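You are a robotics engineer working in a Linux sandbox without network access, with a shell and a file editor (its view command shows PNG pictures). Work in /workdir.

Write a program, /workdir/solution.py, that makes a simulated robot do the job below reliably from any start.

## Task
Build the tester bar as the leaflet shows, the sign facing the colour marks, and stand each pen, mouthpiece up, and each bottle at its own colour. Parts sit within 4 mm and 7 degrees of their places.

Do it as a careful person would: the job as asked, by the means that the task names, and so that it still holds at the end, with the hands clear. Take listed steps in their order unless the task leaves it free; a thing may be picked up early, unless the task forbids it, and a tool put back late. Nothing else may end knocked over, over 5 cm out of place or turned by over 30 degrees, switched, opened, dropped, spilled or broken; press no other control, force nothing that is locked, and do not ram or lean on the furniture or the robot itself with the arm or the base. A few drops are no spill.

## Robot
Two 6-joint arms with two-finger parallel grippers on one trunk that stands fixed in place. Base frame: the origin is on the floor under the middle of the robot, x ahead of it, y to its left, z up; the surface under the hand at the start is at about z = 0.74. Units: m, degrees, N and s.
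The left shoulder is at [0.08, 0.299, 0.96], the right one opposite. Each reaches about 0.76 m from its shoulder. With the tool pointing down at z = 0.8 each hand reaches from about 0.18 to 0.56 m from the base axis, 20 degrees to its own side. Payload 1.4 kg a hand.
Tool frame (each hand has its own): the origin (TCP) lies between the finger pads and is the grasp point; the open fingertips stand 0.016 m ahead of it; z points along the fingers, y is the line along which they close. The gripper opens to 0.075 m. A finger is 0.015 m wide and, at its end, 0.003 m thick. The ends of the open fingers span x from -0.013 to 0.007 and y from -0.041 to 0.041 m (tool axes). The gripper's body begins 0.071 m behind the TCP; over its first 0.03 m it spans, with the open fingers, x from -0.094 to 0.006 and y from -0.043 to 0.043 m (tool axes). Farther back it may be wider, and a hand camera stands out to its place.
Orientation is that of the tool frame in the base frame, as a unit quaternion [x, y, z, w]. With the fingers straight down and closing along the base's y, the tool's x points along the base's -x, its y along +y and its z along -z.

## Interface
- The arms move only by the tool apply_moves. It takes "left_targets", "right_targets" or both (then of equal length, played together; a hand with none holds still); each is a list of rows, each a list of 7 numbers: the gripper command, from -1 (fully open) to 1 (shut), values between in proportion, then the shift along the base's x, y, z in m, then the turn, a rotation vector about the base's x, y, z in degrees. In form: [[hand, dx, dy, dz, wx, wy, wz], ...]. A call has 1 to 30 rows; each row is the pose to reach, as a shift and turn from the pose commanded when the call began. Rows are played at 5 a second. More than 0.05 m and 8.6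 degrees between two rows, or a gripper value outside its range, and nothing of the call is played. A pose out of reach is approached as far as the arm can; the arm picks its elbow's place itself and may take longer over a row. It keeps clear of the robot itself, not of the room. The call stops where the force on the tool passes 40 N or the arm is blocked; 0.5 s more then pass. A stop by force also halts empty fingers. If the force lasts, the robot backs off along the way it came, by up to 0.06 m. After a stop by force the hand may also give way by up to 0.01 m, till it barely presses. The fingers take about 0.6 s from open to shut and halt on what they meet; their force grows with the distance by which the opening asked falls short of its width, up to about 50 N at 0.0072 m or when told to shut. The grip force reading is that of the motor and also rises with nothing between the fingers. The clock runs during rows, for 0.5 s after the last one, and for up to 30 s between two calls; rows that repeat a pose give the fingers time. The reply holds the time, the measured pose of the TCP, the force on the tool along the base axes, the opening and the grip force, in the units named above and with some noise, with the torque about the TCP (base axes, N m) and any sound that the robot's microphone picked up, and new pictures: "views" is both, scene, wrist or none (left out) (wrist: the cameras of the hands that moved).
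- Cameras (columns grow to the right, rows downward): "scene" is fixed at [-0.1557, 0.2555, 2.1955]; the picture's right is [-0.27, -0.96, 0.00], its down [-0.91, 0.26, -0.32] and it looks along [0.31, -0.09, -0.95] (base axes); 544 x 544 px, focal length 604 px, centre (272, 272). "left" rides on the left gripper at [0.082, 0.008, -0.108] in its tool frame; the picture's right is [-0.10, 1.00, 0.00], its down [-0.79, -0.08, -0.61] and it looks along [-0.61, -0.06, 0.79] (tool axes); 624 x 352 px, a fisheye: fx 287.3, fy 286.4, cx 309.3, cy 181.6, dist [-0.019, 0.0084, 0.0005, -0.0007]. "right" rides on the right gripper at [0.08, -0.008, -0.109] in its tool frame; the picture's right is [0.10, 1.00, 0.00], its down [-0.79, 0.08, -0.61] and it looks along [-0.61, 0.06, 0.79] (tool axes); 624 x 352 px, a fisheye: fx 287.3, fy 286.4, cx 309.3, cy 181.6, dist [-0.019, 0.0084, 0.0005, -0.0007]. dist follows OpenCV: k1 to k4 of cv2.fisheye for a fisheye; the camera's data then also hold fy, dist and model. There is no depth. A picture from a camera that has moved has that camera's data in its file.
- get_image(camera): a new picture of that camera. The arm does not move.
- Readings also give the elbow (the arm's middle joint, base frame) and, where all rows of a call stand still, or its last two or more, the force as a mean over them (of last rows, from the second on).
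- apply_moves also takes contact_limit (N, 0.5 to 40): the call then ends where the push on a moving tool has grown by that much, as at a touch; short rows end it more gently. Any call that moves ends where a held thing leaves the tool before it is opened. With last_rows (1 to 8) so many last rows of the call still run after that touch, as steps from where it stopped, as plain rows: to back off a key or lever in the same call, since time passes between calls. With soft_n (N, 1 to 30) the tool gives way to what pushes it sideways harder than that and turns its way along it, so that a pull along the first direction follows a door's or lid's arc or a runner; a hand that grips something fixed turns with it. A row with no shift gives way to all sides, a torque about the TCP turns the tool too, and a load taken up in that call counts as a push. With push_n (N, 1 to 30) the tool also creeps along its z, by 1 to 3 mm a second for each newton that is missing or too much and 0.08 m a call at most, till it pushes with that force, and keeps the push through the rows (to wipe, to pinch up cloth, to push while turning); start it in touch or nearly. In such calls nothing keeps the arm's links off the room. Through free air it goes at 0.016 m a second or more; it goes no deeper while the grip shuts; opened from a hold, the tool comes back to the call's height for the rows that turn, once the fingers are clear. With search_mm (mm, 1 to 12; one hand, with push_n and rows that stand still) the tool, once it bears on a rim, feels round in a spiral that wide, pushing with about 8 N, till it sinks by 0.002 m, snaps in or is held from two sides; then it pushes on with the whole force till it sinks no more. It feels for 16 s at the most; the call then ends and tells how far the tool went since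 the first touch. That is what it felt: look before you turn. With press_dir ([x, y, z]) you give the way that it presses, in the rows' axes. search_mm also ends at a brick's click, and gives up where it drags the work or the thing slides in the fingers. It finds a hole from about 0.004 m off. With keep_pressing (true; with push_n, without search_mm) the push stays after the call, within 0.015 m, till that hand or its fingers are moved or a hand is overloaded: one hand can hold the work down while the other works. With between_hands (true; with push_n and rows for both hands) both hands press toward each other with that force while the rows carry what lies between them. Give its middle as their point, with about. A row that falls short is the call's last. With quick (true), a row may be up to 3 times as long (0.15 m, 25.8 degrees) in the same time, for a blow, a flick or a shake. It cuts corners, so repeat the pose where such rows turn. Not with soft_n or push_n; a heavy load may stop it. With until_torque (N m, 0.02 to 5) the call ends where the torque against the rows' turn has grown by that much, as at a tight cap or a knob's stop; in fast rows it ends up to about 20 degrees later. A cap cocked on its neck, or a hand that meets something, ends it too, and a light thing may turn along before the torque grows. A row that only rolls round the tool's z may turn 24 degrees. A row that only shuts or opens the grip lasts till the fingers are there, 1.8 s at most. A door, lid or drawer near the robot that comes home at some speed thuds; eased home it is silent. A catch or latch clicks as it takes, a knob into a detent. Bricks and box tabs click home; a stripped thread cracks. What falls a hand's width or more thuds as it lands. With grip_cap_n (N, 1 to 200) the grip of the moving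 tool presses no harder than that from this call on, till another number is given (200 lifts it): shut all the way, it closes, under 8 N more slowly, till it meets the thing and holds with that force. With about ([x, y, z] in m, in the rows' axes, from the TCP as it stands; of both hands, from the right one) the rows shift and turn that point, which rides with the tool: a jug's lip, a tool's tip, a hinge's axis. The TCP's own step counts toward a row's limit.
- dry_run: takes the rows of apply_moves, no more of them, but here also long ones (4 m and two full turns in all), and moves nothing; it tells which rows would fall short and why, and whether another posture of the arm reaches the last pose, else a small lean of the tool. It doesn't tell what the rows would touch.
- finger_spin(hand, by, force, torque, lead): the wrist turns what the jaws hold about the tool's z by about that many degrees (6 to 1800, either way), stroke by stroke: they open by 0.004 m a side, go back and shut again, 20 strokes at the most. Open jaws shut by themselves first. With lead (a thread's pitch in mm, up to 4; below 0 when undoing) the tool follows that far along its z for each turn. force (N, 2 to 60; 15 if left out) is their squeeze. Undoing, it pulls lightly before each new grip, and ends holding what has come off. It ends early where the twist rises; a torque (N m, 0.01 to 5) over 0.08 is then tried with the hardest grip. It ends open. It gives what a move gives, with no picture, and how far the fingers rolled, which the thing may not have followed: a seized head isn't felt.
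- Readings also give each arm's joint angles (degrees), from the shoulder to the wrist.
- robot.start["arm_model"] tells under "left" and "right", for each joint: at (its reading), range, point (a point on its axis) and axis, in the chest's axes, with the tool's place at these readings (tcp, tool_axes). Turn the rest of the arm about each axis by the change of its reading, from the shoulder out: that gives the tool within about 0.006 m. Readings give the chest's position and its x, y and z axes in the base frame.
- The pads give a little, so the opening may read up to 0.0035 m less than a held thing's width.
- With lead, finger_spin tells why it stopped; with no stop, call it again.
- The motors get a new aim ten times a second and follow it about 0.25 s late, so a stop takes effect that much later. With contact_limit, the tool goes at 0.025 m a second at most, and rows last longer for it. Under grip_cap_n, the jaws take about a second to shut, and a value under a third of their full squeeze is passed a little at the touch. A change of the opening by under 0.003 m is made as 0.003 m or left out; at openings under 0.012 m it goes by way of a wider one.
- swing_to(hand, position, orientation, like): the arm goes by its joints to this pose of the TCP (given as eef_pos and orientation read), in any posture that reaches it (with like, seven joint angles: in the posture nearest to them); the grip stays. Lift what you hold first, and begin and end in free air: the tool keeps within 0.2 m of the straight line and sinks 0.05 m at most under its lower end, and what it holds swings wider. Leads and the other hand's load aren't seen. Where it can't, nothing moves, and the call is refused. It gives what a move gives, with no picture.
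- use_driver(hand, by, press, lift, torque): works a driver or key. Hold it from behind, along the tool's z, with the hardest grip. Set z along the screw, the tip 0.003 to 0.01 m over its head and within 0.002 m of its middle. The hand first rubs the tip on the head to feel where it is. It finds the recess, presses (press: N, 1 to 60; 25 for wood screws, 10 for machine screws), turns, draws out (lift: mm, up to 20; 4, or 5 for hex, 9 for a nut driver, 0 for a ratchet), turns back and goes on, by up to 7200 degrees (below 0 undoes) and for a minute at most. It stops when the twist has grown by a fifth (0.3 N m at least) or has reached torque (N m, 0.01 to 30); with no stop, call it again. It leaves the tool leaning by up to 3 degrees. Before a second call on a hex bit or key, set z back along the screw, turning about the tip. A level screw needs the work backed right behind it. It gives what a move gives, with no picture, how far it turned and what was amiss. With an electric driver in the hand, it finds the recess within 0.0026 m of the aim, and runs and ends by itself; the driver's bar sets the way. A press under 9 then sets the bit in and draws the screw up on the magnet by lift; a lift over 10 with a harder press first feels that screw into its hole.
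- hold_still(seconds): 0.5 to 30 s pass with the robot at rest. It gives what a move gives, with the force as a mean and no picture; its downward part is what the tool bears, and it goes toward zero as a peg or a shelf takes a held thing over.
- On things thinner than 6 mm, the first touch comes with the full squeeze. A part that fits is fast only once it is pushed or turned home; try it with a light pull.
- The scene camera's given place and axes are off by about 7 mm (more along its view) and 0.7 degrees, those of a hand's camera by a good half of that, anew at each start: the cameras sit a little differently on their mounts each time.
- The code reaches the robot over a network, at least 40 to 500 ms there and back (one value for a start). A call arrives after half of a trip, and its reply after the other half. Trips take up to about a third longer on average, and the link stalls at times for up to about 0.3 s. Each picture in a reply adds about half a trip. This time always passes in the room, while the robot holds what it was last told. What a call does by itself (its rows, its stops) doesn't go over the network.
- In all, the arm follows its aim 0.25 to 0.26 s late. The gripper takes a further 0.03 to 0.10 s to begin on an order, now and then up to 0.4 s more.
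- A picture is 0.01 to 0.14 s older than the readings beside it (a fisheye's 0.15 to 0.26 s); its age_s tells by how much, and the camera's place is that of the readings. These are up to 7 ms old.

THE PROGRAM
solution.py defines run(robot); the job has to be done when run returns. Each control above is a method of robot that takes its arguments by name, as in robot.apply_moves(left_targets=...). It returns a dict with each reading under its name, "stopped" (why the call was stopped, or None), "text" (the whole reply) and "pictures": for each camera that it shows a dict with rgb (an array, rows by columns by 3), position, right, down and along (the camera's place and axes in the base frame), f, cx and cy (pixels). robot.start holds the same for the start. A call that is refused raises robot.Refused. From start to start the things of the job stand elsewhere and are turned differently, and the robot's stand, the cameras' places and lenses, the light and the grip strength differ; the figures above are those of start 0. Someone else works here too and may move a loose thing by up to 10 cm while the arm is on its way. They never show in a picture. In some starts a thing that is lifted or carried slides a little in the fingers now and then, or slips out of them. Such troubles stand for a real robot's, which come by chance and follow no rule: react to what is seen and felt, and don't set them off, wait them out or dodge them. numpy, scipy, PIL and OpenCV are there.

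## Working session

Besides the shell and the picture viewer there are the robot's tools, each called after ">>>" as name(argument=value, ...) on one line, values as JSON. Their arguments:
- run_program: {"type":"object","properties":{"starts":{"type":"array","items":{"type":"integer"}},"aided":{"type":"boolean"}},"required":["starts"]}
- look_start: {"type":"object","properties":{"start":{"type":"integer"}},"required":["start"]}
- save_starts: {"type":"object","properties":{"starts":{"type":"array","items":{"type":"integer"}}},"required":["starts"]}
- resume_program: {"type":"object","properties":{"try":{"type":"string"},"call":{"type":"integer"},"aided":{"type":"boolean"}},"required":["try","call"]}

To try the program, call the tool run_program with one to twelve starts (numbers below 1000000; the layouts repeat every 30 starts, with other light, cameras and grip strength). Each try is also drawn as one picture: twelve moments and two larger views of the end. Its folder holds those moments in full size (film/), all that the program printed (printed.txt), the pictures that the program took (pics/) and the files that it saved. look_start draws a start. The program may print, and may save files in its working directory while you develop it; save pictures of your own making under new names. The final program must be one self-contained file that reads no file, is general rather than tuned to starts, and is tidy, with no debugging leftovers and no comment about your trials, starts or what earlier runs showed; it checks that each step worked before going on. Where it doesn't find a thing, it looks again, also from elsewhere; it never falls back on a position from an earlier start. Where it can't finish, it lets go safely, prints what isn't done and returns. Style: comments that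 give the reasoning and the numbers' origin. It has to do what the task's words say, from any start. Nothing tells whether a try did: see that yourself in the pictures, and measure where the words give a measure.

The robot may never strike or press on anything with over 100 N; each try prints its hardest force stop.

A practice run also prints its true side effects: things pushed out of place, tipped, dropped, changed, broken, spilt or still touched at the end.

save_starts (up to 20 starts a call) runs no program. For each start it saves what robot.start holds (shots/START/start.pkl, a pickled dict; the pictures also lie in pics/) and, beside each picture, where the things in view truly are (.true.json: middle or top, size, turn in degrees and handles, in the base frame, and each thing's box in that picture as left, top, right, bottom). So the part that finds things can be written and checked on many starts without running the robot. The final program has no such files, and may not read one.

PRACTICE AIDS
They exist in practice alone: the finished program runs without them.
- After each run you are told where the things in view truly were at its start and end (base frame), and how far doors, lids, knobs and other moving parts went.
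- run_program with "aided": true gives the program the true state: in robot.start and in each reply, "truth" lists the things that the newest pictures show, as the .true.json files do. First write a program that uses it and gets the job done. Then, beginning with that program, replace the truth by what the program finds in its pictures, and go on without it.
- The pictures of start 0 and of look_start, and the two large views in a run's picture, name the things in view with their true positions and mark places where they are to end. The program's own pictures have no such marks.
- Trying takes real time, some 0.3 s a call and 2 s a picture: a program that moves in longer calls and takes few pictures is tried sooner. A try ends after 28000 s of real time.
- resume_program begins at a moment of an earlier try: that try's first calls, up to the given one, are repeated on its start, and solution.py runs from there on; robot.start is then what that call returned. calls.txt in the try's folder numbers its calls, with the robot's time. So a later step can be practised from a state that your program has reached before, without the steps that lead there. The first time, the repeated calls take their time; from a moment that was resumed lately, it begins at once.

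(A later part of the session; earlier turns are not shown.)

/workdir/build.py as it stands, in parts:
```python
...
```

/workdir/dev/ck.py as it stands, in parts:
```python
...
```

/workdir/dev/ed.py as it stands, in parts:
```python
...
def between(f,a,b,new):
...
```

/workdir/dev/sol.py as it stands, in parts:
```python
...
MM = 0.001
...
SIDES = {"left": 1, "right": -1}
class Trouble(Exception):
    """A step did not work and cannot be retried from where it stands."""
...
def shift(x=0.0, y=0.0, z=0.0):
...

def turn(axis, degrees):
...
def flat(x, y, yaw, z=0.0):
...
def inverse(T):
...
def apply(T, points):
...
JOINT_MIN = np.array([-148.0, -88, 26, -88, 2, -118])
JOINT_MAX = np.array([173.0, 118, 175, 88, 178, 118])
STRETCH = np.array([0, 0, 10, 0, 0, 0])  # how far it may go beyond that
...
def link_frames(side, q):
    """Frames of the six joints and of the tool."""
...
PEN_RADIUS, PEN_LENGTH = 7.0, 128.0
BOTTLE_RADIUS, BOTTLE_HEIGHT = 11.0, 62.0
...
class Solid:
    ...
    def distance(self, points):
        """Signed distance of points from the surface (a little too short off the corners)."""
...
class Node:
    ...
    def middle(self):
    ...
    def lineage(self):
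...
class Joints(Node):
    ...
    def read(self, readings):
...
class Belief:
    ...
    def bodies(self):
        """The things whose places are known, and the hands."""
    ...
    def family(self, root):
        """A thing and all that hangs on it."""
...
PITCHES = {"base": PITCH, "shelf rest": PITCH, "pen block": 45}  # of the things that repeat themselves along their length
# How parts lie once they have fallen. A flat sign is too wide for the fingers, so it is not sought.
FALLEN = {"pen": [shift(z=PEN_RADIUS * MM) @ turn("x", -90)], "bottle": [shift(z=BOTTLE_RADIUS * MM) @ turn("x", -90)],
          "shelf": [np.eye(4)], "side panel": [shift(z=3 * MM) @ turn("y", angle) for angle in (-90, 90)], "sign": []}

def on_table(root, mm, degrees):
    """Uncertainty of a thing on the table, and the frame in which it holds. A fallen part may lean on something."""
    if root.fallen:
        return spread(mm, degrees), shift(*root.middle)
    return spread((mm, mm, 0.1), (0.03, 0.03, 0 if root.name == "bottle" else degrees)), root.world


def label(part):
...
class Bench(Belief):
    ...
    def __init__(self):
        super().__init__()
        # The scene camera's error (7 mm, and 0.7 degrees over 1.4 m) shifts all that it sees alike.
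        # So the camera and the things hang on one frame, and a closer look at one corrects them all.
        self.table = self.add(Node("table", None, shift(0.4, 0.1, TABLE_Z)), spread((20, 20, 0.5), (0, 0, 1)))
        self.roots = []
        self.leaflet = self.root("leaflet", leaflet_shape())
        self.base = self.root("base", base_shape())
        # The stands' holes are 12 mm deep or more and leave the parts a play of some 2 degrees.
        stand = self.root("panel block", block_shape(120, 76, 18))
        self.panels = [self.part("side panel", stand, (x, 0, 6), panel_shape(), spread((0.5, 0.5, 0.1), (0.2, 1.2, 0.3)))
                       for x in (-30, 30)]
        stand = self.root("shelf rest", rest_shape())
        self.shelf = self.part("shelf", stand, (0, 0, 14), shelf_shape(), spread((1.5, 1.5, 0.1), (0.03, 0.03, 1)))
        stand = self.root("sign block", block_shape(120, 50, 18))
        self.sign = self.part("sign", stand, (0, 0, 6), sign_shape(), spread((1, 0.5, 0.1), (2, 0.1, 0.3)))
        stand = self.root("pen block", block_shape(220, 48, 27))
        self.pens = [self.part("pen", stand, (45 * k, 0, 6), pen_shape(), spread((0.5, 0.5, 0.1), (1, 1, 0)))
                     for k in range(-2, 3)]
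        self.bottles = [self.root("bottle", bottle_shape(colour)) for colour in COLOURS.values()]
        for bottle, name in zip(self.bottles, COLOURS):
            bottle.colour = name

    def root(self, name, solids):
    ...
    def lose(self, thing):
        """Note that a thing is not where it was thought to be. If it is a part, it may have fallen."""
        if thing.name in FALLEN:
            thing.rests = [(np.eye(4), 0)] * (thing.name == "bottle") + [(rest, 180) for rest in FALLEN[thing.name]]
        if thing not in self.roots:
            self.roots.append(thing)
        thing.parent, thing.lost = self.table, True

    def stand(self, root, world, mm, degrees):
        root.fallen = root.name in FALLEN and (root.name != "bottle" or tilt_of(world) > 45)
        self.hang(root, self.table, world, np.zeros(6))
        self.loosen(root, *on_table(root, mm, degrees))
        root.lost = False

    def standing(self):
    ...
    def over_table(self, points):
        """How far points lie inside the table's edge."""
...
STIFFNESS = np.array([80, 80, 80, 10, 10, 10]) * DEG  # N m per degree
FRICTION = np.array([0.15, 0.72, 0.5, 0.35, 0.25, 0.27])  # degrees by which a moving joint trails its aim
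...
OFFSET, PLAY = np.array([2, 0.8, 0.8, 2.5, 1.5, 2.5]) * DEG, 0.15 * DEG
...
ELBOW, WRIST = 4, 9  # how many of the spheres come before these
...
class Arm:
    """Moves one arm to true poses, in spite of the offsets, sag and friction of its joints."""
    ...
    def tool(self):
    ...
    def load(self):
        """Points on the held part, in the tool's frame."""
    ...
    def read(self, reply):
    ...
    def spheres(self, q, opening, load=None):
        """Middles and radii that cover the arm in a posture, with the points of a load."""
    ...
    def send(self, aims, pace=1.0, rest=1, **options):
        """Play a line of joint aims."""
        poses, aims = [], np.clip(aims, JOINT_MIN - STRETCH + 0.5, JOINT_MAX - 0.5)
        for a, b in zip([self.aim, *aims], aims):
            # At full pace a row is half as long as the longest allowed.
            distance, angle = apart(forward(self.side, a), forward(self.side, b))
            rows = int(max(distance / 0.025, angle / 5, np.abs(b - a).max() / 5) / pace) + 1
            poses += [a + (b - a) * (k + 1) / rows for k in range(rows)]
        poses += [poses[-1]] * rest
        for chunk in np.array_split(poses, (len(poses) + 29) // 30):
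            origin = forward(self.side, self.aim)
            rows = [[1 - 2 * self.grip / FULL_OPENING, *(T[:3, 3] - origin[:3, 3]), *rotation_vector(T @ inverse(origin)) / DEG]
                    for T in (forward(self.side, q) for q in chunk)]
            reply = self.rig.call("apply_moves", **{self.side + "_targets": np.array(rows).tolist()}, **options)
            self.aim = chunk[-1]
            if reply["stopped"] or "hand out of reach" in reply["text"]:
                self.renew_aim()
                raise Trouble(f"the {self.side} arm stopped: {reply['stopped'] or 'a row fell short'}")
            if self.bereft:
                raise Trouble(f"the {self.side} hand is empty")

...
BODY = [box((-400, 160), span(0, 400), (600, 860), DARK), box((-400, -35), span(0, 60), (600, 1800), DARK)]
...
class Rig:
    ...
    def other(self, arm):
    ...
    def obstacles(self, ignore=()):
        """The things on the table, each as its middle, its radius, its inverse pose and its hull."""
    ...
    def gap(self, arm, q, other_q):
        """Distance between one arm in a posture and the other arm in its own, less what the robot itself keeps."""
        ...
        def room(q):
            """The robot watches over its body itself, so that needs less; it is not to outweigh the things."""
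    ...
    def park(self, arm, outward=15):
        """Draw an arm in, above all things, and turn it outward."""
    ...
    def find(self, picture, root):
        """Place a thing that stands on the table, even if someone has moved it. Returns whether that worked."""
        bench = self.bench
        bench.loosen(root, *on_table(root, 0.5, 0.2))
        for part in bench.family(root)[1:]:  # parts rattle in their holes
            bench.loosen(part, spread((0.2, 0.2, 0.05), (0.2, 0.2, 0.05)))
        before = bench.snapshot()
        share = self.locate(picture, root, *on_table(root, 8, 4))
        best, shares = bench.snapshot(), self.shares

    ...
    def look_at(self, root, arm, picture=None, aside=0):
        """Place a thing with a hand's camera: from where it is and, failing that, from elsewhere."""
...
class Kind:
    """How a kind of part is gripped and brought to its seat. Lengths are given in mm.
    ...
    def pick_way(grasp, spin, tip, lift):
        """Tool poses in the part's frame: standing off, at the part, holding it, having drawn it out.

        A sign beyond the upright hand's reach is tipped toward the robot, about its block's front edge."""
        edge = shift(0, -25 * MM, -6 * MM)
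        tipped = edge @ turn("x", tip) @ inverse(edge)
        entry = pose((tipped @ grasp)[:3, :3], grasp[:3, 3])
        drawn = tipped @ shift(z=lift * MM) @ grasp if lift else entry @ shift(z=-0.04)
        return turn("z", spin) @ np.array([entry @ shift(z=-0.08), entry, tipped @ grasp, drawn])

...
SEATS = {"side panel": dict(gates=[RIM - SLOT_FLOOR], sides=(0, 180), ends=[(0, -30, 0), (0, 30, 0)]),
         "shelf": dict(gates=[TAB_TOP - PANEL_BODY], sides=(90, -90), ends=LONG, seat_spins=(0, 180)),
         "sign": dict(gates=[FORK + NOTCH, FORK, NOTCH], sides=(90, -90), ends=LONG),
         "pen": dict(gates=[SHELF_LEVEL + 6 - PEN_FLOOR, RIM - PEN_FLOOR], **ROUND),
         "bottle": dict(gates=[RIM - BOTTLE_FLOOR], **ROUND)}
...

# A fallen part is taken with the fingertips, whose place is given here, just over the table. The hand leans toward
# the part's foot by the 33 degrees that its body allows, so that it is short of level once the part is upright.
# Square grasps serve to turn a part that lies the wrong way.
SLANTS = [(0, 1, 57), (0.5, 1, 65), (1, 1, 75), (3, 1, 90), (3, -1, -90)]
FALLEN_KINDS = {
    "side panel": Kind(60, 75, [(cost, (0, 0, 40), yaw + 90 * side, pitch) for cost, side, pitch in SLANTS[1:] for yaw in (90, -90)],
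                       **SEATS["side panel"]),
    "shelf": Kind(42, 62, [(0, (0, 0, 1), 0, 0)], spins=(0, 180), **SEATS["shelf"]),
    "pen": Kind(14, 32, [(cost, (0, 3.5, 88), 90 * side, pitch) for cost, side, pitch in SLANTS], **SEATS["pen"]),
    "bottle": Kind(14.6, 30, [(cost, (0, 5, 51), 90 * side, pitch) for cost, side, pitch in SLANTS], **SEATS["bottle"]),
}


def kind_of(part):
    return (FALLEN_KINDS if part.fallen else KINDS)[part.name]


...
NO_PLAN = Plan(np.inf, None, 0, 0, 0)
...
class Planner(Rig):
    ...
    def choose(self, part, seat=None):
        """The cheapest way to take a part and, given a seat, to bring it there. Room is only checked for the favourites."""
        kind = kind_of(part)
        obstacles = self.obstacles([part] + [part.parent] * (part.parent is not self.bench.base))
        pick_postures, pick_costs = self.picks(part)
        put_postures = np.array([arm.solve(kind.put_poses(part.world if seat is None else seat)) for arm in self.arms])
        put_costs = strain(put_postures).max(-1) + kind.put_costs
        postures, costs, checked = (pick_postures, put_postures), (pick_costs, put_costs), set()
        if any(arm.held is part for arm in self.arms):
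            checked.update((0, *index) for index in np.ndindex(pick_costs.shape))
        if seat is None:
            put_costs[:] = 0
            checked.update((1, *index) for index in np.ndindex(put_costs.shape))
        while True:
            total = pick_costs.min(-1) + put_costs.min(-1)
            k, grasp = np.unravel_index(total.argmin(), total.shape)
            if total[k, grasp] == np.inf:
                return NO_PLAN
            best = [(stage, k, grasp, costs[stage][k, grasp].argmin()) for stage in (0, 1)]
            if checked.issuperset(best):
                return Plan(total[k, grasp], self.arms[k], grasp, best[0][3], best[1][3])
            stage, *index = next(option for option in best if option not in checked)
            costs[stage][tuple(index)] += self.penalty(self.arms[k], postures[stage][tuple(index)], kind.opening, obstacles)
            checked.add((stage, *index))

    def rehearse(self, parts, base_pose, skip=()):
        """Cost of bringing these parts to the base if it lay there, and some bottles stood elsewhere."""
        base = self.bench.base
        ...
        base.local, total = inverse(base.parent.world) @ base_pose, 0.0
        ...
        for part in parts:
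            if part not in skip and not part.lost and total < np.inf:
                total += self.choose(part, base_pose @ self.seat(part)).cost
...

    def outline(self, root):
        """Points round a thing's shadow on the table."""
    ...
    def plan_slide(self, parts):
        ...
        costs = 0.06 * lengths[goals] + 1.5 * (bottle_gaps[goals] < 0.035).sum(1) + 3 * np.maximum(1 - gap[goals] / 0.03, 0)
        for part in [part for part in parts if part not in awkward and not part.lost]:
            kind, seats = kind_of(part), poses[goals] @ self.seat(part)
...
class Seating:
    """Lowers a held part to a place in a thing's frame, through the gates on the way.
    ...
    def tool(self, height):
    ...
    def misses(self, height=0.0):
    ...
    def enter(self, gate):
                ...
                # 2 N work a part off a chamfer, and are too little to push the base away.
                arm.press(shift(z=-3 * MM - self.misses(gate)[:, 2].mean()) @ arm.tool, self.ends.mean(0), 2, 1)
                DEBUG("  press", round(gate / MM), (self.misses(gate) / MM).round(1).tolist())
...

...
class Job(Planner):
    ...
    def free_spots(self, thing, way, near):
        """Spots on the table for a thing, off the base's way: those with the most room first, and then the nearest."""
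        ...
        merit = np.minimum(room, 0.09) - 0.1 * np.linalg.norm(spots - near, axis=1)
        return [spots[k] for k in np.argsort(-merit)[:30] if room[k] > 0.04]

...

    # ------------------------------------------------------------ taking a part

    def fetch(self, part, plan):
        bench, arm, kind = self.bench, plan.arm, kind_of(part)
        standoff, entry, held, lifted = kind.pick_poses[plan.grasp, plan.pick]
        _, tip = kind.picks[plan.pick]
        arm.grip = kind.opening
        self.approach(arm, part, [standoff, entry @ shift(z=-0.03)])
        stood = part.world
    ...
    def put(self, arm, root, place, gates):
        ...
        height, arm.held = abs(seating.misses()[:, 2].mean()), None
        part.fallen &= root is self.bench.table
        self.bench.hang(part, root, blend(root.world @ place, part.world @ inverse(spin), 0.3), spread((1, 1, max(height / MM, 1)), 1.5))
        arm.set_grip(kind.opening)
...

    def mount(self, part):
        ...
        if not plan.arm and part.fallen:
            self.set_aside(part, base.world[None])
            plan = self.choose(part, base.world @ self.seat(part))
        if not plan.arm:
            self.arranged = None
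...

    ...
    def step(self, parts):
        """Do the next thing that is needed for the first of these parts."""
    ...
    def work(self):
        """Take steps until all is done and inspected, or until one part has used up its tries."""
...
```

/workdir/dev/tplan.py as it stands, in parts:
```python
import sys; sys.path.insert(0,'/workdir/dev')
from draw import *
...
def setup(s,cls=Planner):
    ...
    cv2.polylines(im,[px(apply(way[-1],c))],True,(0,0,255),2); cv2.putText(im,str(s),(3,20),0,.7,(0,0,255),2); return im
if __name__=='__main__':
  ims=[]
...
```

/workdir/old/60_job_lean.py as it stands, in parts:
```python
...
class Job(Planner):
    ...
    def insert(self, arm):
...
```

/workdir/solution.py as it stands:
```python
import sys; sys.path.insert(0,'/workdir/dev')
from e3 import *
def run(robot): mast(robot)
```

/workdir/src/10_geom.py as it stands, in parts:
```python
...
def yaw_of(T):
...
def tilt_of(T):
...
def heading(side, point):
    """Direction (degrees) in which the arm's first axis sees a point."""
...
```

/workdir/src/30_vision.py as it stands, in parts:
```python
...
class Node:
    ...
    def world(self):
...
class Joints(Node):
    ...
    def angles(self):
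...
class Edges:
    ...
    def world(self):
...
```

```bash
cd /workdir && sed -n 1,60p dev/draw.py | cut -c1-220; cat dev/truth.py | cut -c1-200
```

```text
from sol import *
def overlay(B,pic,scale=1.5,bodies=None):
    al=B.bodies(); e=Edges(pic,al,bodies or al)
    im=cv2.resize(pic.rgb[...,::-1],None,fx=scale,fy=scale,interpolation=cv2.INTER_CUBIC)
    if len(e.owner):
        t,f=e.measure(pic,1.5); px=pic.pixels(e.world()); ok=f&(abs(((t-px)*e.across).sum(1))<1)
        for p,k in zip(px,ok): cv2.circle(im,tuple(((p+.5)*scale-.5).round().astype(int).tolist()),0 if scale<2 else 1,(255,255,0) if k else (255,0,255),-1 if scale>=2 else 2)
    return im[::-1,::-1].copy() if pic.dist is not None else im
def tile(ims,cols):
    h=max(i.shape[0] for i in ims); w=max(i.shape[1] for i in ims)
    ims=[np.pad(i,((0,h-i.shape[0]),(0,w-i.shape[1]),(0,0))) for i in ims]
    while len(ims)%cols: ims.append(np.zeros_like(ims[0]))
    return np.vstack([np.hstack(ims[i:i+cols]) for i in range(0,len(ims),cols)])
def set_truth(B,s,err=(0,0),mm=5):
    from tscene import truth_of
    for r,t in truth_of(B,s).items():
        B.stand(r,flat(t['centre'][0]+err[0],t['centre'][1]+err[1],t['yaw'],r.world[2,3]),mm,2.5)
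def load(f):
    import json
    from PIL import Image
    d=json.load(open(f[:-4]+'.json')); d=d.get('camera',d) if isinstance(d.get('camera'),dict) else d
    d['rgb']=np.array(Image.open(f).convert('RGB')); return d
def picfile(run,n):
    """file of the picture taken in call n"""
    import glob
    k=sum('get_image' in l for l in open(run+'/calls.txt').readlines()[:n])
    return sorted(f for f in glob.glob(run+'/pics/*.png') if '/000_' not in f)[k-1]
def wire(pic,bodies,scale,im=None,col=(0,255,255)):
    if im is None: im=cv2.resize((255*(pic.rgb[...,::-1]/255)**.55).astype('u1'),None,fx=scale,fy=scale,interpolation=cv2.INTER_CUBIC)
    for b in bodies:
        for s in b.solids:
            S=Solid(s.corners/MM,None)
            for p in pic.pixels(apply(b.world,S.samples[::2,0])): cv2.circle(im,tuple(((p+.5)*scale-.5).round().astype(int).tolist()),1,col,-1)
    return im
import json
def layout(s):
    th={}
    for c in ['scene','left','right']:
        for t in json.load(open(f'/workdir/shots/{s%30}/pics/000_{c}.true.json'))['things']:
            th[(t['name'],tuple(t['centre']))]=t
    return list(th.values())
```

```bash
cd /workdir && cat > dev/mock.py <<'E'
"""kinematic stand-in for the robot: runs the whole logic without pictures.  mock.py MODE SEED..."""
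import sys,io,traceback; sys.path.insert(0,'/workdir/dev')
from tplan import *
import sol
np.set_printoptions(precision=3,suppress=True,linewidth=200,legacy='1.25')
sol.DEBUG=lambda *a,**k:0; sol.FRICTION[:]=0; sol.STIFFNESS[:]=1e5
def send(arm,aims,pace=1,rest=1):
    J=arm.rig; aims=np.clip(aims,JOINT_MIN-STRETCH+.5,JOINT_MAX-.5); B=J.bench
    ob=[b for b in B.bodies() if B.table in b.lineage() and b not in J.legit]; O=J.obstacles(J.legit)
    for a,b in zip([arm.aim,*aims],aims):
        for q in np.linspace(a,b,int(np.abs(b-a).max()/4)+2)[1:]:
            p,r=arm.spheres(q,arm.grip); d=min((s.distance(p[ELBOW:])-r[ELBOW:]+.008*(r[ELBOW:]>0)).min() for s in BODY)
            if d<.013: raise Trouble('BODY')
            arm.aim=q; arm.joints.read(q); p,r=arm.spheres(arm.joints.angles,arm.width,arm.load)
            for body,(c,rad,v,h) in zip(ob,O):
                near=np.sum((p-c)**2,1)<(rad+r)**2
                if near.any() and (h.distance(apply(v,p[near]))-r[near]).min()<-.001: J.hit[J.doing+'>'+label(body)]+=1
            if J.gap(arm,arm.joints.angles,J.other(arm).joints.angles)<-.012: J.hit[J.doing+'>arm']+=1
            if J.drop and arm.held is J.drop[0] and J.doing.startswith('put') and J.rng.random()<.2: J.let_fall(arm); raise Trouble('the hand is empty')
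    arm.width=J.shut if arm.grip==0 else arm.grip+.008*(J.doing=='stroke')
    for link,frame in zip(arm.links,link_frames(arm.side,arm.joints.angles)[1:]): link.local=frame
Arm.send=send; Seating.observe=lambda s,w=True:s.job.watch.update([(s.part.name,bool(s.watcher))])
class Mock(Job):
    legit=(); doing='-'; shut=0; drop=None
    def call(s,name,**k): return dict(stopped=None,text='')
    def picture(s,arm=None): return None
    def true_off(s,p): return ''
    def free(s,r,gap):
        o=s.outline(r); oth=np.vstack([s.outline(x) for x in s.bench.standing() if x is not r])
        if any(x.hull.distance(apply(inverse(x.world),np.c_[o,np.full(len(o),.745)])).min()<0 for x in s.bench.standing() if x is not r): return False
        return cdist(o,oth).min()>gap and s.bench.over_table(r.middle[:2])>.02 and o[:,0].min()>.19
    def jiggle(s,r,d,a,gap=.025):
        W=r.world
        for _ in range(30):
            t=s.rng.uniform(0,6.3); m=d()*np.array([np.cos(t),np.sin(t)]); c=W[:2,3]+m
            if r.name=='sign block' and c[0]>.67 or c[0]>.66 and r.name!='leaflet' or abs(c[1])>.57: continue
            s.bench.stand(r,shift(*m)@W@turn('z',s.rng.normal(0,a)),1,1)
            if s.free(r,gap): return m
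        s.bench.stand(r,W,1,1)
    def find(s,p,root):
        s.shares=collections.defaultdict(lambda:1.)
        if root is s.mover and s.doing[:5] in('fetch','strok'): s.mover=None; s.log.append(f'moved {label(root)} {s.jiggle(root,lambda:s.rng.uniform(.03,.1),8)}')
        return True
    def locate(s,*a,**k): return 1.
    def edge_on(s,*a): return False
    def let_fall(s,arm):
        part=arm.held; s.drop=None; arm.held=None; at=part.middle[:2]; s.bench.lose(part); part.lost=False
        for k in range(200):
            rest=part.rests[-1 if part.name=='bottle' else s.rng.integers(len(part.rests))][0]
            s.bench.stand(part,flat(*at+s.rng.normal(0,.03+k*.001,2),s.rng.uniform(0,360),.74)@shift(*-apply(rest,part.centre)[:2])@rest,1,1)
            if s.free(part,.008): break
        s.log.append(f'fell {label(part)} {part.middle[:2]}')
    def within(s,tag,legit,f,*a):
        old=s.doing,s.legit; s.doing,s.legit=tag,legit
        try: return f(*a)
        finally: s.doing,s.legit=old
    def fetch(s,part,plan): s.shut=kind_of(part).width; s.cost=max(s.cost,plan.cost); return s.within('fetch '+part.name,[part,part.parent],super().fetch,part,plan)
    def put(s,arm,*a): return s.within('put '+arm.held.name,[],super().put,arm,*a)
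    def stroke(s,way):
        s.within('stroke',s.bench.family(s.bench.base),super().stroke,way); s.strokes+=1; s.jiggle(s.bench.base,lambda:s.rng.uniform(0,.01),2,.001)
    def lift_clear(s,arm): return s.within('lift',[s.bench.base,s.bench.shelf]+s.bench.panels+[s.source[0]],super().lift_clear,arm)
def lower(s,gates,f=Seating.lower): s.job.legit=[s.job.bench.base,s.job.bench.shelf,*s.job.bench.panels,s.part]; return f(s,gates)
Seating.lower=lower
def make(seed,mode):
    J,B=setup(seed%30,Mock); rng=J.rng=np.random.default_rng(seed); J.hit=collections.Counter(); J.watch=collections.Counter(); J.log=[]; J.strokes=0; J.cost=0
    for a in J.arms: a.joints.errors=np.r_[rng.normal(0,.7*OFFSET),np.zeros(6)]; a.joints.read(a.joints.readings)
    B.table.local=shift(*rng.normal(0,.008,2))@B.table.local
    for r in B.roots[1:]: J.jiggle(r,lambda:rng.uniform(0,.02),4)
    J.mover=B.roots[1+rng.choice(10,p=[.3,.12,.12,.13,.13]+[.04]*5)] if 'm' in mode and rng.random()<.8 else None
    if 'd' in mode: J.drop=[rng.choice([p for p in J.parts if p is not B.sign])]
    for a in J.arms: J.park(a)
    return J
def play(seed,mode):
    t=time.time(); out=io.StringIO(); J=make(seed,mode)
    with contextlib.redirect_stdout(out):
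        try: J.work()
        except Exception: print('CRASH',traceback.format_exc()[-400:])
    tr=collections.Counter(l for l in out.getvalue().split('\n') if l and 'has moved' not in l and 'is empty' not in l)
    blind=sorted({k[0] for k in J.watch if not k[1]})
    if not J.inspected: J.robot=None; pickle.dump(J,open(f'/tmp/mock{seed}.pkl','wb'))
    print(seed,'ok' if J.inspected else 'FAIL',f'{time.time()-t:.0f}s st{J.strokes} c{J.cost:.0f}',*J.log,dict(tr) or '',dict(J.hit) or '',*(['blind']+blind if blind else []),flush=True); return J
if __name__=='__main__':
    for seed in sys.argv[2:]: play(int(seed),sys.argv[1])
E
export OMP_NUM_THREADS=1; (timeout 550 python3 dev/mock.py m 0 1 2 3 4 > /tmp/m1.txt 2>&1 &  timeout 550 python3 dev/mock.py m 5 6 7 8 9 > /tmp/m2.txt 2>&1; wait); cat /tmp/m1.txt /tmp/m2.txt
```

```text
0 FAIL 158s st0 c0 {'no hand can get a hold of the base': 14} 
1 FAIL 117s st0 c0 {'no hand can get a hold of the base': 14} 
2 FAIL 141s st0 c0 {'no hand can get a hold of the base': 14} 
5 FAIL 114s st0 c0 {'no hand can get a hold of the base': 14} 
6 FAIL 149s st0 c0 {'no hand can get a hold of the base': 14} 
7 FAIL 228s st0 c0 {'no hand can get a hold of the base': 14} 
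```

```bash
cd /workdir && sed -i "s/t\['yaw'\],r.world\[2,3\])/t['yaw'],.74+.0215*(r is B.base))/" dev/draw.py; export OMP_NUM_THREADS=1; (timeout 400 python3 dev/mock.py m 0 1 2 3 4 > /tmp/m1.txt 2>&1 &  timeout 400 python3 dev/mock.py m 5 6 7 8 9 > /tmp/m2.txt 2>&1; wait); cat /tmp/m1.txt /tmp/m2.txt
```

```text
0 ok 49s st1 c2 moved shelf rest [-0.01 -0.07]  
Traceback (most recent call last):
  File "/workdir/dev/mock.py", line 83, in <module>
    for seed in sys.argv[2:]: play(int(seed),sys.argv[1])
                              ~~~~^^^^^^^^^^^^^^^^^^^^^^^
  File "/workdir/dev/mock.py", line 80, in play
    if not J.inspected: J.robot=None; pickle.dump(J,open(f'/tmp/mock{seed}.pkl','wb'))
                                      ~~~~~~~~~~~^^^^^^^^^^^^^^^^^^^^^^^^^^^^^^^^^^^^^
AttributeError: Can't get local object 'Mock.find.<locals>.<lambda>'
Traceback (most recent call last):
  File "/workdir/dev/mock.py", line 83, in <module>
    for seed in sys.argv[2:]: play(int(seed),sys.argv[1])
                              ~~~~^^^^^^^^^^^^^^^^^^^^^^^
  File "/workdir/dev/mock.py", line 80, in play
    if not J.inspected: J.robot=None; pickle.dump(J,open(f'/tmp/mock{seed}.pkl','wb'))
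                                      ~~~~~~~~~~~^^^^^^^^^^^^^^^^^^^^^^^^^^^^^^^^^^^^^
AttributeError: Can't get local object 'Mock.find.<locals>.<lambda>'
```

```bash
cd /workdir && sed -i "s/collections.defaultdict(lambda:1.)/dict.fromkeys([None,*s.parts],1.)/" dev/mock.py; cat > mk.sh <<'E'
#!/bin/bash
# mk.sh MODE FROM TO : mock runs on both CPUs
export OMP_NUM_THREADS=1; cd /workdir
m=$1; shift; if [ $# = 2 ] && [ $2 -gt $1 ]; then L=$(seq $1 $2); else L="$@"; fi
echo $L | tr ' ' '\n' | xargs -P2 -n1 python3 dev/mock.py $m > /tmp/mk.txt 2>&1; sort -n /tmp/mk.txt | cut -c1-330
E
chmod +x mk.sh; timeout 570 ./mk.sh m 1 14
```

```text
1 FAIL 33s st1 c0 moved base [-0.05 -0.07] {'the shelf does not go in': 14} 
2 ok 58s st1 c5 moved panel block [ 0.07 -0.05]  
3 FAIL 29s st1 c0 {'the shelf does not go in': 14} 
4 FAIL 43s st1 c0 moved base [0.04 0.04] {'the shelf does not go in': 14} 
5 FAIL 21s st1 c0 {'the shelf does not go in': 14} 
6 ok 50s st1 c3 moved base [ 0.01 -0.06]  
7 ok 53s st1 c2 moved base [0.   0.06]  
8 FAIL 30s st1 c0 moved panel block [-0.02  0.05] {'the shelf does not go in': 14} 
9 FAIL 33s st1 c1 {'the shelf does not go in': 14} 
10 ok 47s st1 c2  
11 FAIL 32s st1 c0 {'the shelf does not go in': 14} 
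12 FAIL 33s st1 c1 {'the shelf does not go in': 14} 
13 FAIL 31s st1 c0 {'the shelf does not go in': 14} 
14 FAIL 39s st1 c0 moved base [0.04 0.01] {'the shelf does not go in': 14} 
```

```bash
cd /workdir && cat > dev/a.py <<'E'
from mock import *
J=pickle.load(open('/tmp/mock5.pkl','rb')); sol.DEBUG=print; J.report=lambda p:''
try: J.step([p for p in J.parts if p not in J.done])
except Trouble as e: print(e)
a=[a for a in J.arms if a.held][0]; print(a.sag,a.joints.angles,a.held.local)
E
sed -i 's/^from mock import \*/from mock import *\nimport __main__/' dev/a.py; OMP_NUM_THREADS=1 python3 dev/a.py | head -8
```

```text
plan shelf 0.00891066042779952 left (0, 0, 0)
   way 14 miss 0  creep 12 [[0.2, -0.1, -1.6], [0.2, -0.1, -5.4]]
  press 12 [[0.2, -0.1, -1.1], [0.2, -0.1, -4.9]]
  creep 12 [[0.2, -0.1, -1.6], [0.2, -0.1, -5.4]]
  press 12 [[0.2, -0.1, -1.1], [0.2, -0.1, -4.9]]
  creep 12 [[0.2, -0.2, -1.6], [0.3, -0.0, -5.4]]
  press 12 [[0.2, -0.2, -1.1], [0.3, -0.0, -4.9]]
  creep 12 [[0.6, 0.4, -1.6], [0.5, 0.4, -5.4]]
```

```bash
cd /workdir && python3 - <<'E'
import sys; sys.path.insert(0,'dev'); from ed import *
sub(J,'shift(z=-3 * MM - self.misses(gate)[:, 2].mean())','shift(z=-3 * MM - self.misses(gate)[:, 2].max())')
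E
python3 build.py; timeout 575 ./mk.sh m 1 20
```

```text
1 ok 50s st1 c3 moved base [-0.05 -0.07]  
2 ok 64s st1 c5 moved panel block [ 0.07 -0.05]  
3 ok 44s st1 c2 moved sign block None  
4 ok 83s st1 c3 moved base [0.04 0.04]  
5 ok 51s st1 c5 moved green bottle [ 0.06 -0.03]  
6 ok 51s st1 c3 moved base [ 0.01 -0.06]  
7 ok 55s st1 c2 moved base [0.   0.06]  
8 ok 50s st1 c3 moved panel block [-0.02  0.05]  
9 ok 55s st1 c3 moved pen block [-0.02 -0.07]  
10 ok 48s st1 c2  
11 ok 48s st1 c2 moved pen block [0.04 0.02]  
12 ok 46s st1 c3  
13 ok 57s st1 c3 moved sign block [ 0.01 -0.06]  
14 ok 61s st1 c2 moved base [0.04 0.01]  
15 ok 57s st1 c2  
16 ok 54s st1 c2   blind bottle
17 ok 57s st1 c2 moved green bottle [0.05 0.01]  
18 ok 47s st1 c2 moved panel block [0.05 0.01]  
19 ok 72s st1 c3 moved base [0.07 0.01]  
20 ok 53s st1 c4 moved blue bottle [0.02 0.06]  
```

```bash
cd /workdir && ./mk.sh m 21 90 | grep -vE '^[0-9]+ ok [0-9]+s st[012] c[0-9] (moved [a-z ]+(\[[^]]*\]|None))? *$'; wc -l /tmp/mk.txt
```

```text
Still running in the background as job /tmp/bash_jobs.1000/54877fecb560 (pid 9635).
```

```bash
cat /tmp/bash_jobs.1000/54877fecb560/stdout
```

```text
35 ok 84s st1 c6 moved sign block [-0.02  0.03] {'a pose is out of reach': 1} {'fetch bottle>sign': 1}
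39 ok 55s st1 c3 moved base [-0.03 -0.02]   blind bottle
52 ok 57s st2 c5 moved sign block [0.03 0.07] {'the sign is out of reach': 1} 
58 ok 77s st1 c12 moved base [ 0.08 -0.  ]   blind bottle pen
67 ok 67s st1 c2 moved base [0.01 0.04]   blind bottle
69 ok 70s st1 c3 moved shelf rest [-0.04  0.07]   blind pen
76 ok 52s st1 c2 moved pen block [-0.03 -0.08]   blind bottle
88 ok 79s st1 c12 moved base [-0.01  0.05]   blind bottle
70 /tmp/mk.txt
```

```bash
cd /workdir && cat > dev/a.py <<'E'
from mock import *
import mock
from ck import parts_of_clearance
seed=int(sys.argv[1]); J=make(seed,'m')
class C(collections.Counter):
    def __setitem__(s,k,v):
        if k not in s: print('HIT',k,[f.name for f in traceback.extract_stack()][-9:-1],[(a.side,a.joints.angles.round(),a.tool[:3,3]) for a in J.arms])
        super().__setitem__(k,v)
J.hit=C()
def D(*a,**k):
    if a and a[0] in('plan','slide'): print(*a)
sol.DEBUG=D
st=J.step
def step(p):
    try: st(p)
    except Trouble: print([f.name for f in traceback.extract_tb(sys.exc_info()[2])]); raise
J.step=step
J.work(); print(J.log,[(label(r),r.world[:2,3],round(yaw_of(r.world))) for r in J.bench.roots])
E
export OMP_NUM_THREADS=1; python3 dev/a.py 35 | cut -c1-500 > /tmp/1.txt & python3 dev/a.py 58 | cut -c1-500 >/tmp/2.txt; wait; cat /tmp/1.txt /tmp/2.txt
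```

```text
slide 11 [0.39 0.22] -99 0
plan side panel 0.21698362449937222 left (1, 0, 0)
plan side panel 0.04373371028913102 left (0, 0, 0)
plan shelf 0.20619016196259143 left (0, 1, 0)
plan sign 4.511024031897013 left (0, 3, 0)
['step', 'step', 'mount', 'fetch', 'within', 'fetch', 'approach', 'line']
a pose is out of reach
plan sign 4.045003508484432 left (10, 4, 0)
plan green pen 0.19930270895172547 left (2, 26, 0)
plan red pen 0.4882778664627384 left (4, 26, 0)
plan blue pen 1.7385375936945378 left (5, 26, 0)
plan brown pen 2.563298773666373 left (7, 26, 1)
plan yellow pen 6.360683085555747 right (6, 0, 4)
plan blue bottle 1.879190476648454 left (0, 8, 0)
plan red bottle 1.8500203829791588 left (0, 22, 0)
plan yellow bottle 1.9048969640222806 left (0, 27, 0)
HIT fetch bottle>sign ['fetch', 'within', 'fetch', 'approach', 'settle', 'line', 'follow', 'send'] [('left', array([ 25.,  41.,  81.,  27.,  80., -16.]), array([0.52, 0.06, 0.85])), ('right', array([-15.,  -6., 100.,  76.,  90.,   0.]), array([ 0.29, -0.36,  1.02]))]
plan green bottle 1.4826502344985337 left (1, 13, 0)
plan brown bottle 2.3071154276691477 left (2, 6, 0)
['moved sign block [-0.02  0.03]'] [('leaflet', array([0.73, 0.22]), -90), ('base', array([0.38, 0.22]), -103), ('panel block', array([0.47, 0.51]), -108), ('shelf rest', array([0.32, 0.51]), -96), ('sign block', array([0.62, 0.54]), -105), ('pen block', array([ 0.64, -0.02]), -71), ('brown bottle', array([0.37, 0.31]), -103), ('green bottle', array([0.36, 0.27]), -103), ('yellow bottle', array([0.35, 0.23]), -103), ('red bottle', array([0.34, 0.19]), -103), ('blue bottle', array([0.33, 0.15]), 
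slide 15 [0.35 0.09] -29 1
['step', 'step', 'arrange', 'stroke', 'within', 'stroke', 'approach']
the base has moved
slide 14 [0.34 0.08] -31 0
plan side panel 0.3143381653386276 left (0, 0, 0)
plan side panel 0.3822305209207401 left (0, 0, 0)
plan shelf 0.13510392909852592 left (0, 1, 0)
plan sign 0.38481438461037554 left (2, 0, 0)
plan green pen 0.48246147522466726 right (2, 29, 0)
plan red pen 0.47230457029928014 right (2, 29, 0)
plan blue pen 1.4140444413589246 right (3, 29, 0)
plan brown pen 1.2851893202579108 right (3, 29, 0)
plan yellow pen 1.0946889880382593 right (3, 1, 0)
plan blue bottle 1.9295523462737836 right (1, 8, 0)
plan red bottle 1.5223659248343158 right (1, 0, 0)
plan yellow bottle 1.7696940263208423 right (1, 5, 0)
plan green bottle 1.4765390905948024 right (1, 24, 0)
plan brown bottle 2.047525527752642 right (0, 2, 0)
['moved base [ 0.08 -0.  ]'] [('leaflet', array([0.6, 0.1]), -87), ('base', array([0.35, 0.08]), -27), ('panel block', array([0.38, 0.33]), -83), ('shelf rest', array([0.27, 0.36]), -80), ('sign block', array([0.48, 0.38]), -91), ('pen block', array([ 0.53, -0.27]), -106), ('brown bottle', array([0.26, 0.08]), -27), ('green bottle', array([0.3 , 0.06]), -27), ('yellow bottle', array([0.33, 0.05]), -27), ('red bottle', array([0.37, 0.03]), -27), ('blue bottle', array([0.4 , 0.01]), -27)]
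```

```bash
cd /workdir && python3 - <<'E'
import sys; sys.path.insert(0,'dev'); from ed import *
sub(P,"standing off, at the part, holding it, having drawn it out.","standing off, near the part, at it, holding it, having drawn it out.")
sub(P,"np.array([entry @ shift(z=-0.08), entry, tipped","np.array([entry @ shift(z=-0.08), entry @ shift(z=-0.03), entry, tipped")
sub(J,"standoff, entry, held, lifted = kind","standoff, near, entry, held, lifted = kind")
sub(J,"[standoff, entry @ shift(z=-0.03)]","[standoff, near]")
E
python3 build.py; ./mk.sh d 100 127
```

```text
Still running in the background as job /tmp/bash_jobs.1000/4dbaa7cc6a46 (pid 10349).
```

```bash
cat /tmp/bash_jobs.1000/4dbaa7cc6a46/stdout /tmp/bash_jobs.1000/4dbaa7cc6a46/stderr; cd /workdir; head -c 200 solution.py; grep -n "standoff, near" src/60_job.py
```

```text
100 FAIL 28s st1 c0 fell side panel [0.56 0.36] {'there is no free spot for the side panel': 13} 
101 FAIL 39s st1 c1 fell green pen [ 0.37 -0.12] {'there is no free spot for the green pen': 13} 
102 FAIL 17s st1 c4 fell green pen [ 0.51 -0.04] {'there is no free spot for the green pen': 13} 
103 FAIL 31s st1 c4 fell green pen [0.55 0.17] {'there is no free spot for the green pen': 13} 
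104 FAIL 44s st1 c2 fell blue bottle [ 0.39 -0.1 ] {'there is no free spot for the blue bottle': 13} 
105 ok 49s st1 c2 fell yellow pen [ 0.53 -0.22]  
106 FAIL 452s st0 c0 fell yellow bottle [0.36 0.17] {'there is no place for the base from which all parts can be reached': 13} 
107 ok 59s st1 c4 fell blue pen [ 0.51 -0.22]   blind pen
108 FAIL 30s st1 c1 fell blue pen [ 0.58 -0.17] {'there is no free spot for the blue pen': 13} 
109 FAIL 34s st1 c1 fell red pen [ 0.44 -0.06] {'there is no free spot for the red pen': 13} 
110 FAIL 17s st1 c0 fell side panel [0.44 0.27] {'there is no free spot for the side panel': 13} 
111 FAIL 11s st1 c0 fell side panel [0.61 0.37] {'there is no free spot for the side panel': 13} 
112 ok 41s st1 c4 fell red pen [ 0.47 -0.04]  
113 FAIL 20s st1 c1 fell green pen [0.48 0.02] {'there is no free spot for the green pen': 13} 
114 ok 55s st1 c4 fell green bottle [0.35 0.03]   blind bottle
115 FAIL 55s st1 c3 fell yellow bottle [ 0.42 -0.1 ] {'the yellow bottle is out of reach': 1, 'there is no place for the base from which all parts can be reached': 12}  blind bottle
116 FAIL 41s st1 c2 fell yellow bottle [ 0.47 -0.17] {'there is no free spot for the yellow bottle': 13} 
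117 FAIL 15s st1 c5 fell green pen [ 0.5  -0.07] {'there is no free spot for the green pen': 13} 
118 FAIL 32s st1 c0 fell side panel [0.48 0.21] {'there is no free spot for the side panel': 13} 
119 ok 49s st1 c2 fell brown pen [ 0.44 -0.24]  
120 FAIL 21s st1 c1 fell side panel [0.39 0.73] {'there is no free spot for the side panel': 12} 
121 FAIL 14s st1 c0 fell shelf [0.49 0.59] {'there is no free spot for the shelf': 13} 
122 FAIL 24s st1 c7 fell red pen [0.56 0.05] {'there is no free spot for the red pen': 13} 
123 ok 61s st1 c3 fell green bottle [ 0.26 -0.02]   blind bottle
124 FAIL 24s st1 c12 fell shelf [0.47 0.65] {'there is no free spot for the shelf': 13}  blind bottle
125 ok 48s st1 c5 fell blue pen [ 0.56 -0.11]  
126 ok 87s st1 c9 fell red bottle [ 0.28 -0.09] {'BODY': 1} {'put bottle>arm': 1} blind bottle
127 ok 72s st1 c5 fell brown bottle [ 0.35 -0.24]   blind bottle
import sys; sys.path.insert(0,'/workdir/dev')
from e3 import *
def run(robot): mast(robot)
293:        standoff, near, entry, held, lifted = kind.pick_poses[plan.grasp, plan.pick]
296:        self.approach(arm, part, [standoff, near])
```

```bash
cd /workdir
python3 - <<'E'
import sys; sys.path.insert(0,'dev'); from ed import *
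between(P,'# A fallen part is taken with the fingertips','def kind_of','''# A fallen part is taken with the fingertips, whose place is given here, just over the table. The hand leans toward
# the part's foot by the 33 degrees that its body allows, so that it is short of level once the part is upright.
# The other slants only serve to lay the part down again where it can be taken that way.
SLANTS = ([(0, 1, 57), (0.5, 1, 65), (1, 1, 75)] + [(2, 1, pitch) for pitch in (90, 105, 120, 135)]
          + [(2, -1, -pitch) for pitch in (45, 60, 75, 90, 105, 120)])
FALLEN_KINDS = {
    "side panel": Kind(60, 75, [(cost, (0, 0, 40), yaw + 90 * side, pitch) for cost, side, pitch in SLANTS
                                for yaw in (90, -90) if 60 <= abs(pitch) <= 120], **SEATS["side panel"]),
    "shelf": Kind(42, 62, [((pitch / 35) ** 2, (0, 0, 1 + abs(pitch) / 20), 0, pitch) for pitch in (0, 15, 30, -15)],
                  spins=(0, 180), **SEATS["shelf"]),
    "pen": Kind(14, 32, [(cost, (0, 3.5, 88), 90 * side, pitch) for cost, side, pitch in SLANTS], **SEATS["pen"]),
    "bottle": Kind(14.6, 30, [(cost, (0, 5, 51), 90 * side, pitch) for cost, side, pitch in SLANTS], **SEATS["bottle"]),
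}


''')
sub(P,'''        postures, costs, checked = (pick_postures''','''        if seat is not None and tilt_of(seat) > 45:  # a part that is laid down cannot be spun about its length
            put_costs[..., 1:] = np.inf
        postures, costs, checked = (pick_postures''')
sub(P,'''            if part not in skip and not part.lost and total < np.inf:''','''            if part not in skip and not part.lost and not part.fallen and total < np.inf:''')
sub(P,'''if part not in awkward and not part.lost]:''','''if part not in awkward and not part.lost and not part.fallen]:''')
between(J,'        return [spots[k] for k in np.argsort(-merit)[:30]','    # ------------------------------------------------------------ taking a part','''        return [spots[k] for k in np.argsort(-merit)[:90:3] if room[k] > 0.04]

    def cost_from(self, part, place, seat):
        """What bringing a part to its seat would cost if it had been put at a place on the table."""
        kept = part.parent, part.local, part.fallen, [arm.held for arm in self.arms]
        part.parent, part.local = self.bench.table, inverse(self.bench.table.world) @ place
        part.fallen = is_fallen(part, place)
        for arm in self.arms:
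            arm.held = None
        cost = self.choose(part, seat).cost
        part.parent, part.local, part.fallen, (self.arms[0].held, self.arms[1].held) = kept
        return cost

    def set_aside(self, part, way):
        """Put a bottle or a fallen part on a free spot, off the base's way, from which it can be brought to its seat."""
        table, seat, options = self.bench.table, way[-1] @ self.seat(part), []
        side = "left" if part.name in ("side panel", "shelf") or seat[1, 3] > 0.2 else "right"
        others = np.vstack([self.outline(root) for root in self.bench.standing() if root is not part])
        rests, turns = (RESTS[part.name], (-90, 90, 45, 135, -45, -135)) if part.fallen else ([np.eye(4)], [-90])
        for spot, rest, yaw in itertools.product(self.free_spots(part, way, (0.36, 0.2 * SIDES[side])), rests, turns):
            place = flat(*spot, heading(side, spot) + yaw, table.world[2, 3]) @ shift(*-apply(rest, part.centre)[:2]) @ rest
            plan = self.choose(part, place) if cdist(apply(place, part.skin)[:, :2], others).min() > 0.015 else NO_PLAN
            if plan.arm:
                options.append((plan.cost + min(self.cost_from(part, place, seat), 50), plan, place))
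                if options[-1][0] < 4 + len(options) / 2:  # the longer the search, the less is asked
                    break
        if not options:
            raise Trouble(f"the {label(part)} cannot be taken to a free spot")
        _, plan, place = min(options, key=first)
        self.shunned[part, plan.arm, plan.grasp] += 0.7
        if not plan.arm.held:
            self.fetch(part, plan)
        self.put(plan.arm, table, inverse(table.world) @ place, [])
        self.look_at(part, plan.arm, self.picture(plan.arm))

''')
sub(J,'''        part.fallen &= root is self.bench.table
''','''        part.fallen = root is self.bench.table and is_fallen(part, root.world @ place)
''')
sub(J,'''            self.set_aside(part, base.world[None])
            plan = self.choose(part, base.world @ self.seat(part))
''','''            return self.set_aside(part, base.world[None])
''')
between(B,'# How parts lie once they have fallen','def on_table','''# How parts can stand or lie on the table. A flat sign is too wide for the fingers, so it is not sought.
RESTS = {"bottle": [np.eye(4), shift(z=BOTTLE_RADIUS * MM) @ turn("x", -90)], "pen": [shift(z=PEN_RADIUS * MM) @ turn("x", -90)],
         "shelf": [np.eye(4)], "side panel": [shift(z=3 * MM) @ turn("y", angle) for angle in (-90, 90)], "sign": []}


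def is_fallen(thing, world):
    """Whether a thing in that pose on the table is a part that has fallen; only bottles belong there, upright."""
    return thing.name in RESTS and (thing.name != "bottle" or tilt_of(world) > 45)


''')
sub(B,'''        if thing.name in FALLEN:
            thing.rests = [(np.eye(4), 0)] * (thing.name == "bottle") + [(rest, 180) for rest in FALLEN[thing.name]]''','''        if thing.name in RESTS:
            thing.rests = [(rest, 180 * is_fallen(thing, rest)) for rest in RESTS[thing.name]]''')
sub(B,'''root.name in FALLEN and (root.name != "bottle" or tilt_of(world) > 45)
        self.hang''','''is_fallen(root, world)
        self.hang''')
E
python3 build.py; grep -n "FALLEN\b" src/*.py; timeout 570 ./mk.sh d 100 101 102 103 104 106 108 109 110 111 113 115 116 117 118 122
```

```text
100 FAIL 124s st1 c3 fell side panel [0.56 0.36]   blind side panel
101 ok 47s st1 c5 fell green pen [ 0.37 -0.12]   blind pen
102 ok 46s st1 c6 fell green pen [ 0.51 -0.04]  
103 ok 62s st1 c5 fell green pen [0.55 0.17]   blind pen
104 ok 59s st1 c2 fell blue bottle [ 0.39 -0.1 ]   blind bottle
106 ok 90s st1 c6 fell yellow bottle [0.36 0.17]   blind bottle
108 ok 46s st1 c4 fell blue pen [ 0.58 -0.17]   blind pen
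109 ok 70s st1 c6 fell red pen [ 0.44 -0.06]   blind pen
110 FAIL 55s st1 c3 fell side panel [0.44 0.27]   blind side panel
111 FAIL 23s st1 c0 fell side panel [0.61 0.37] {'the side panel cannot be taken to a free spot': 13} 
113 ok 40s st1 c3 fell green pen [0.48 0.02]   blind pen
115 ok 58s st1 c4 fell yellow bottle [ 0.42 -0.1 ]   blind bottle
116 ok 61s st1 c4 fell yellow bottle [ 0.47 -0.17]   blind bottle
117 FAIL 48s st1 c5 fell green pen [ 0.5  -0.07] {'the green pen cannot be taken to a free spot': 13} 
118 FAIL 80s st1 c5 fell side panel [0.48 0.21]   blind side panel
122 ok 49s st1 c7 fell red pen [0.56 0.05]  
```

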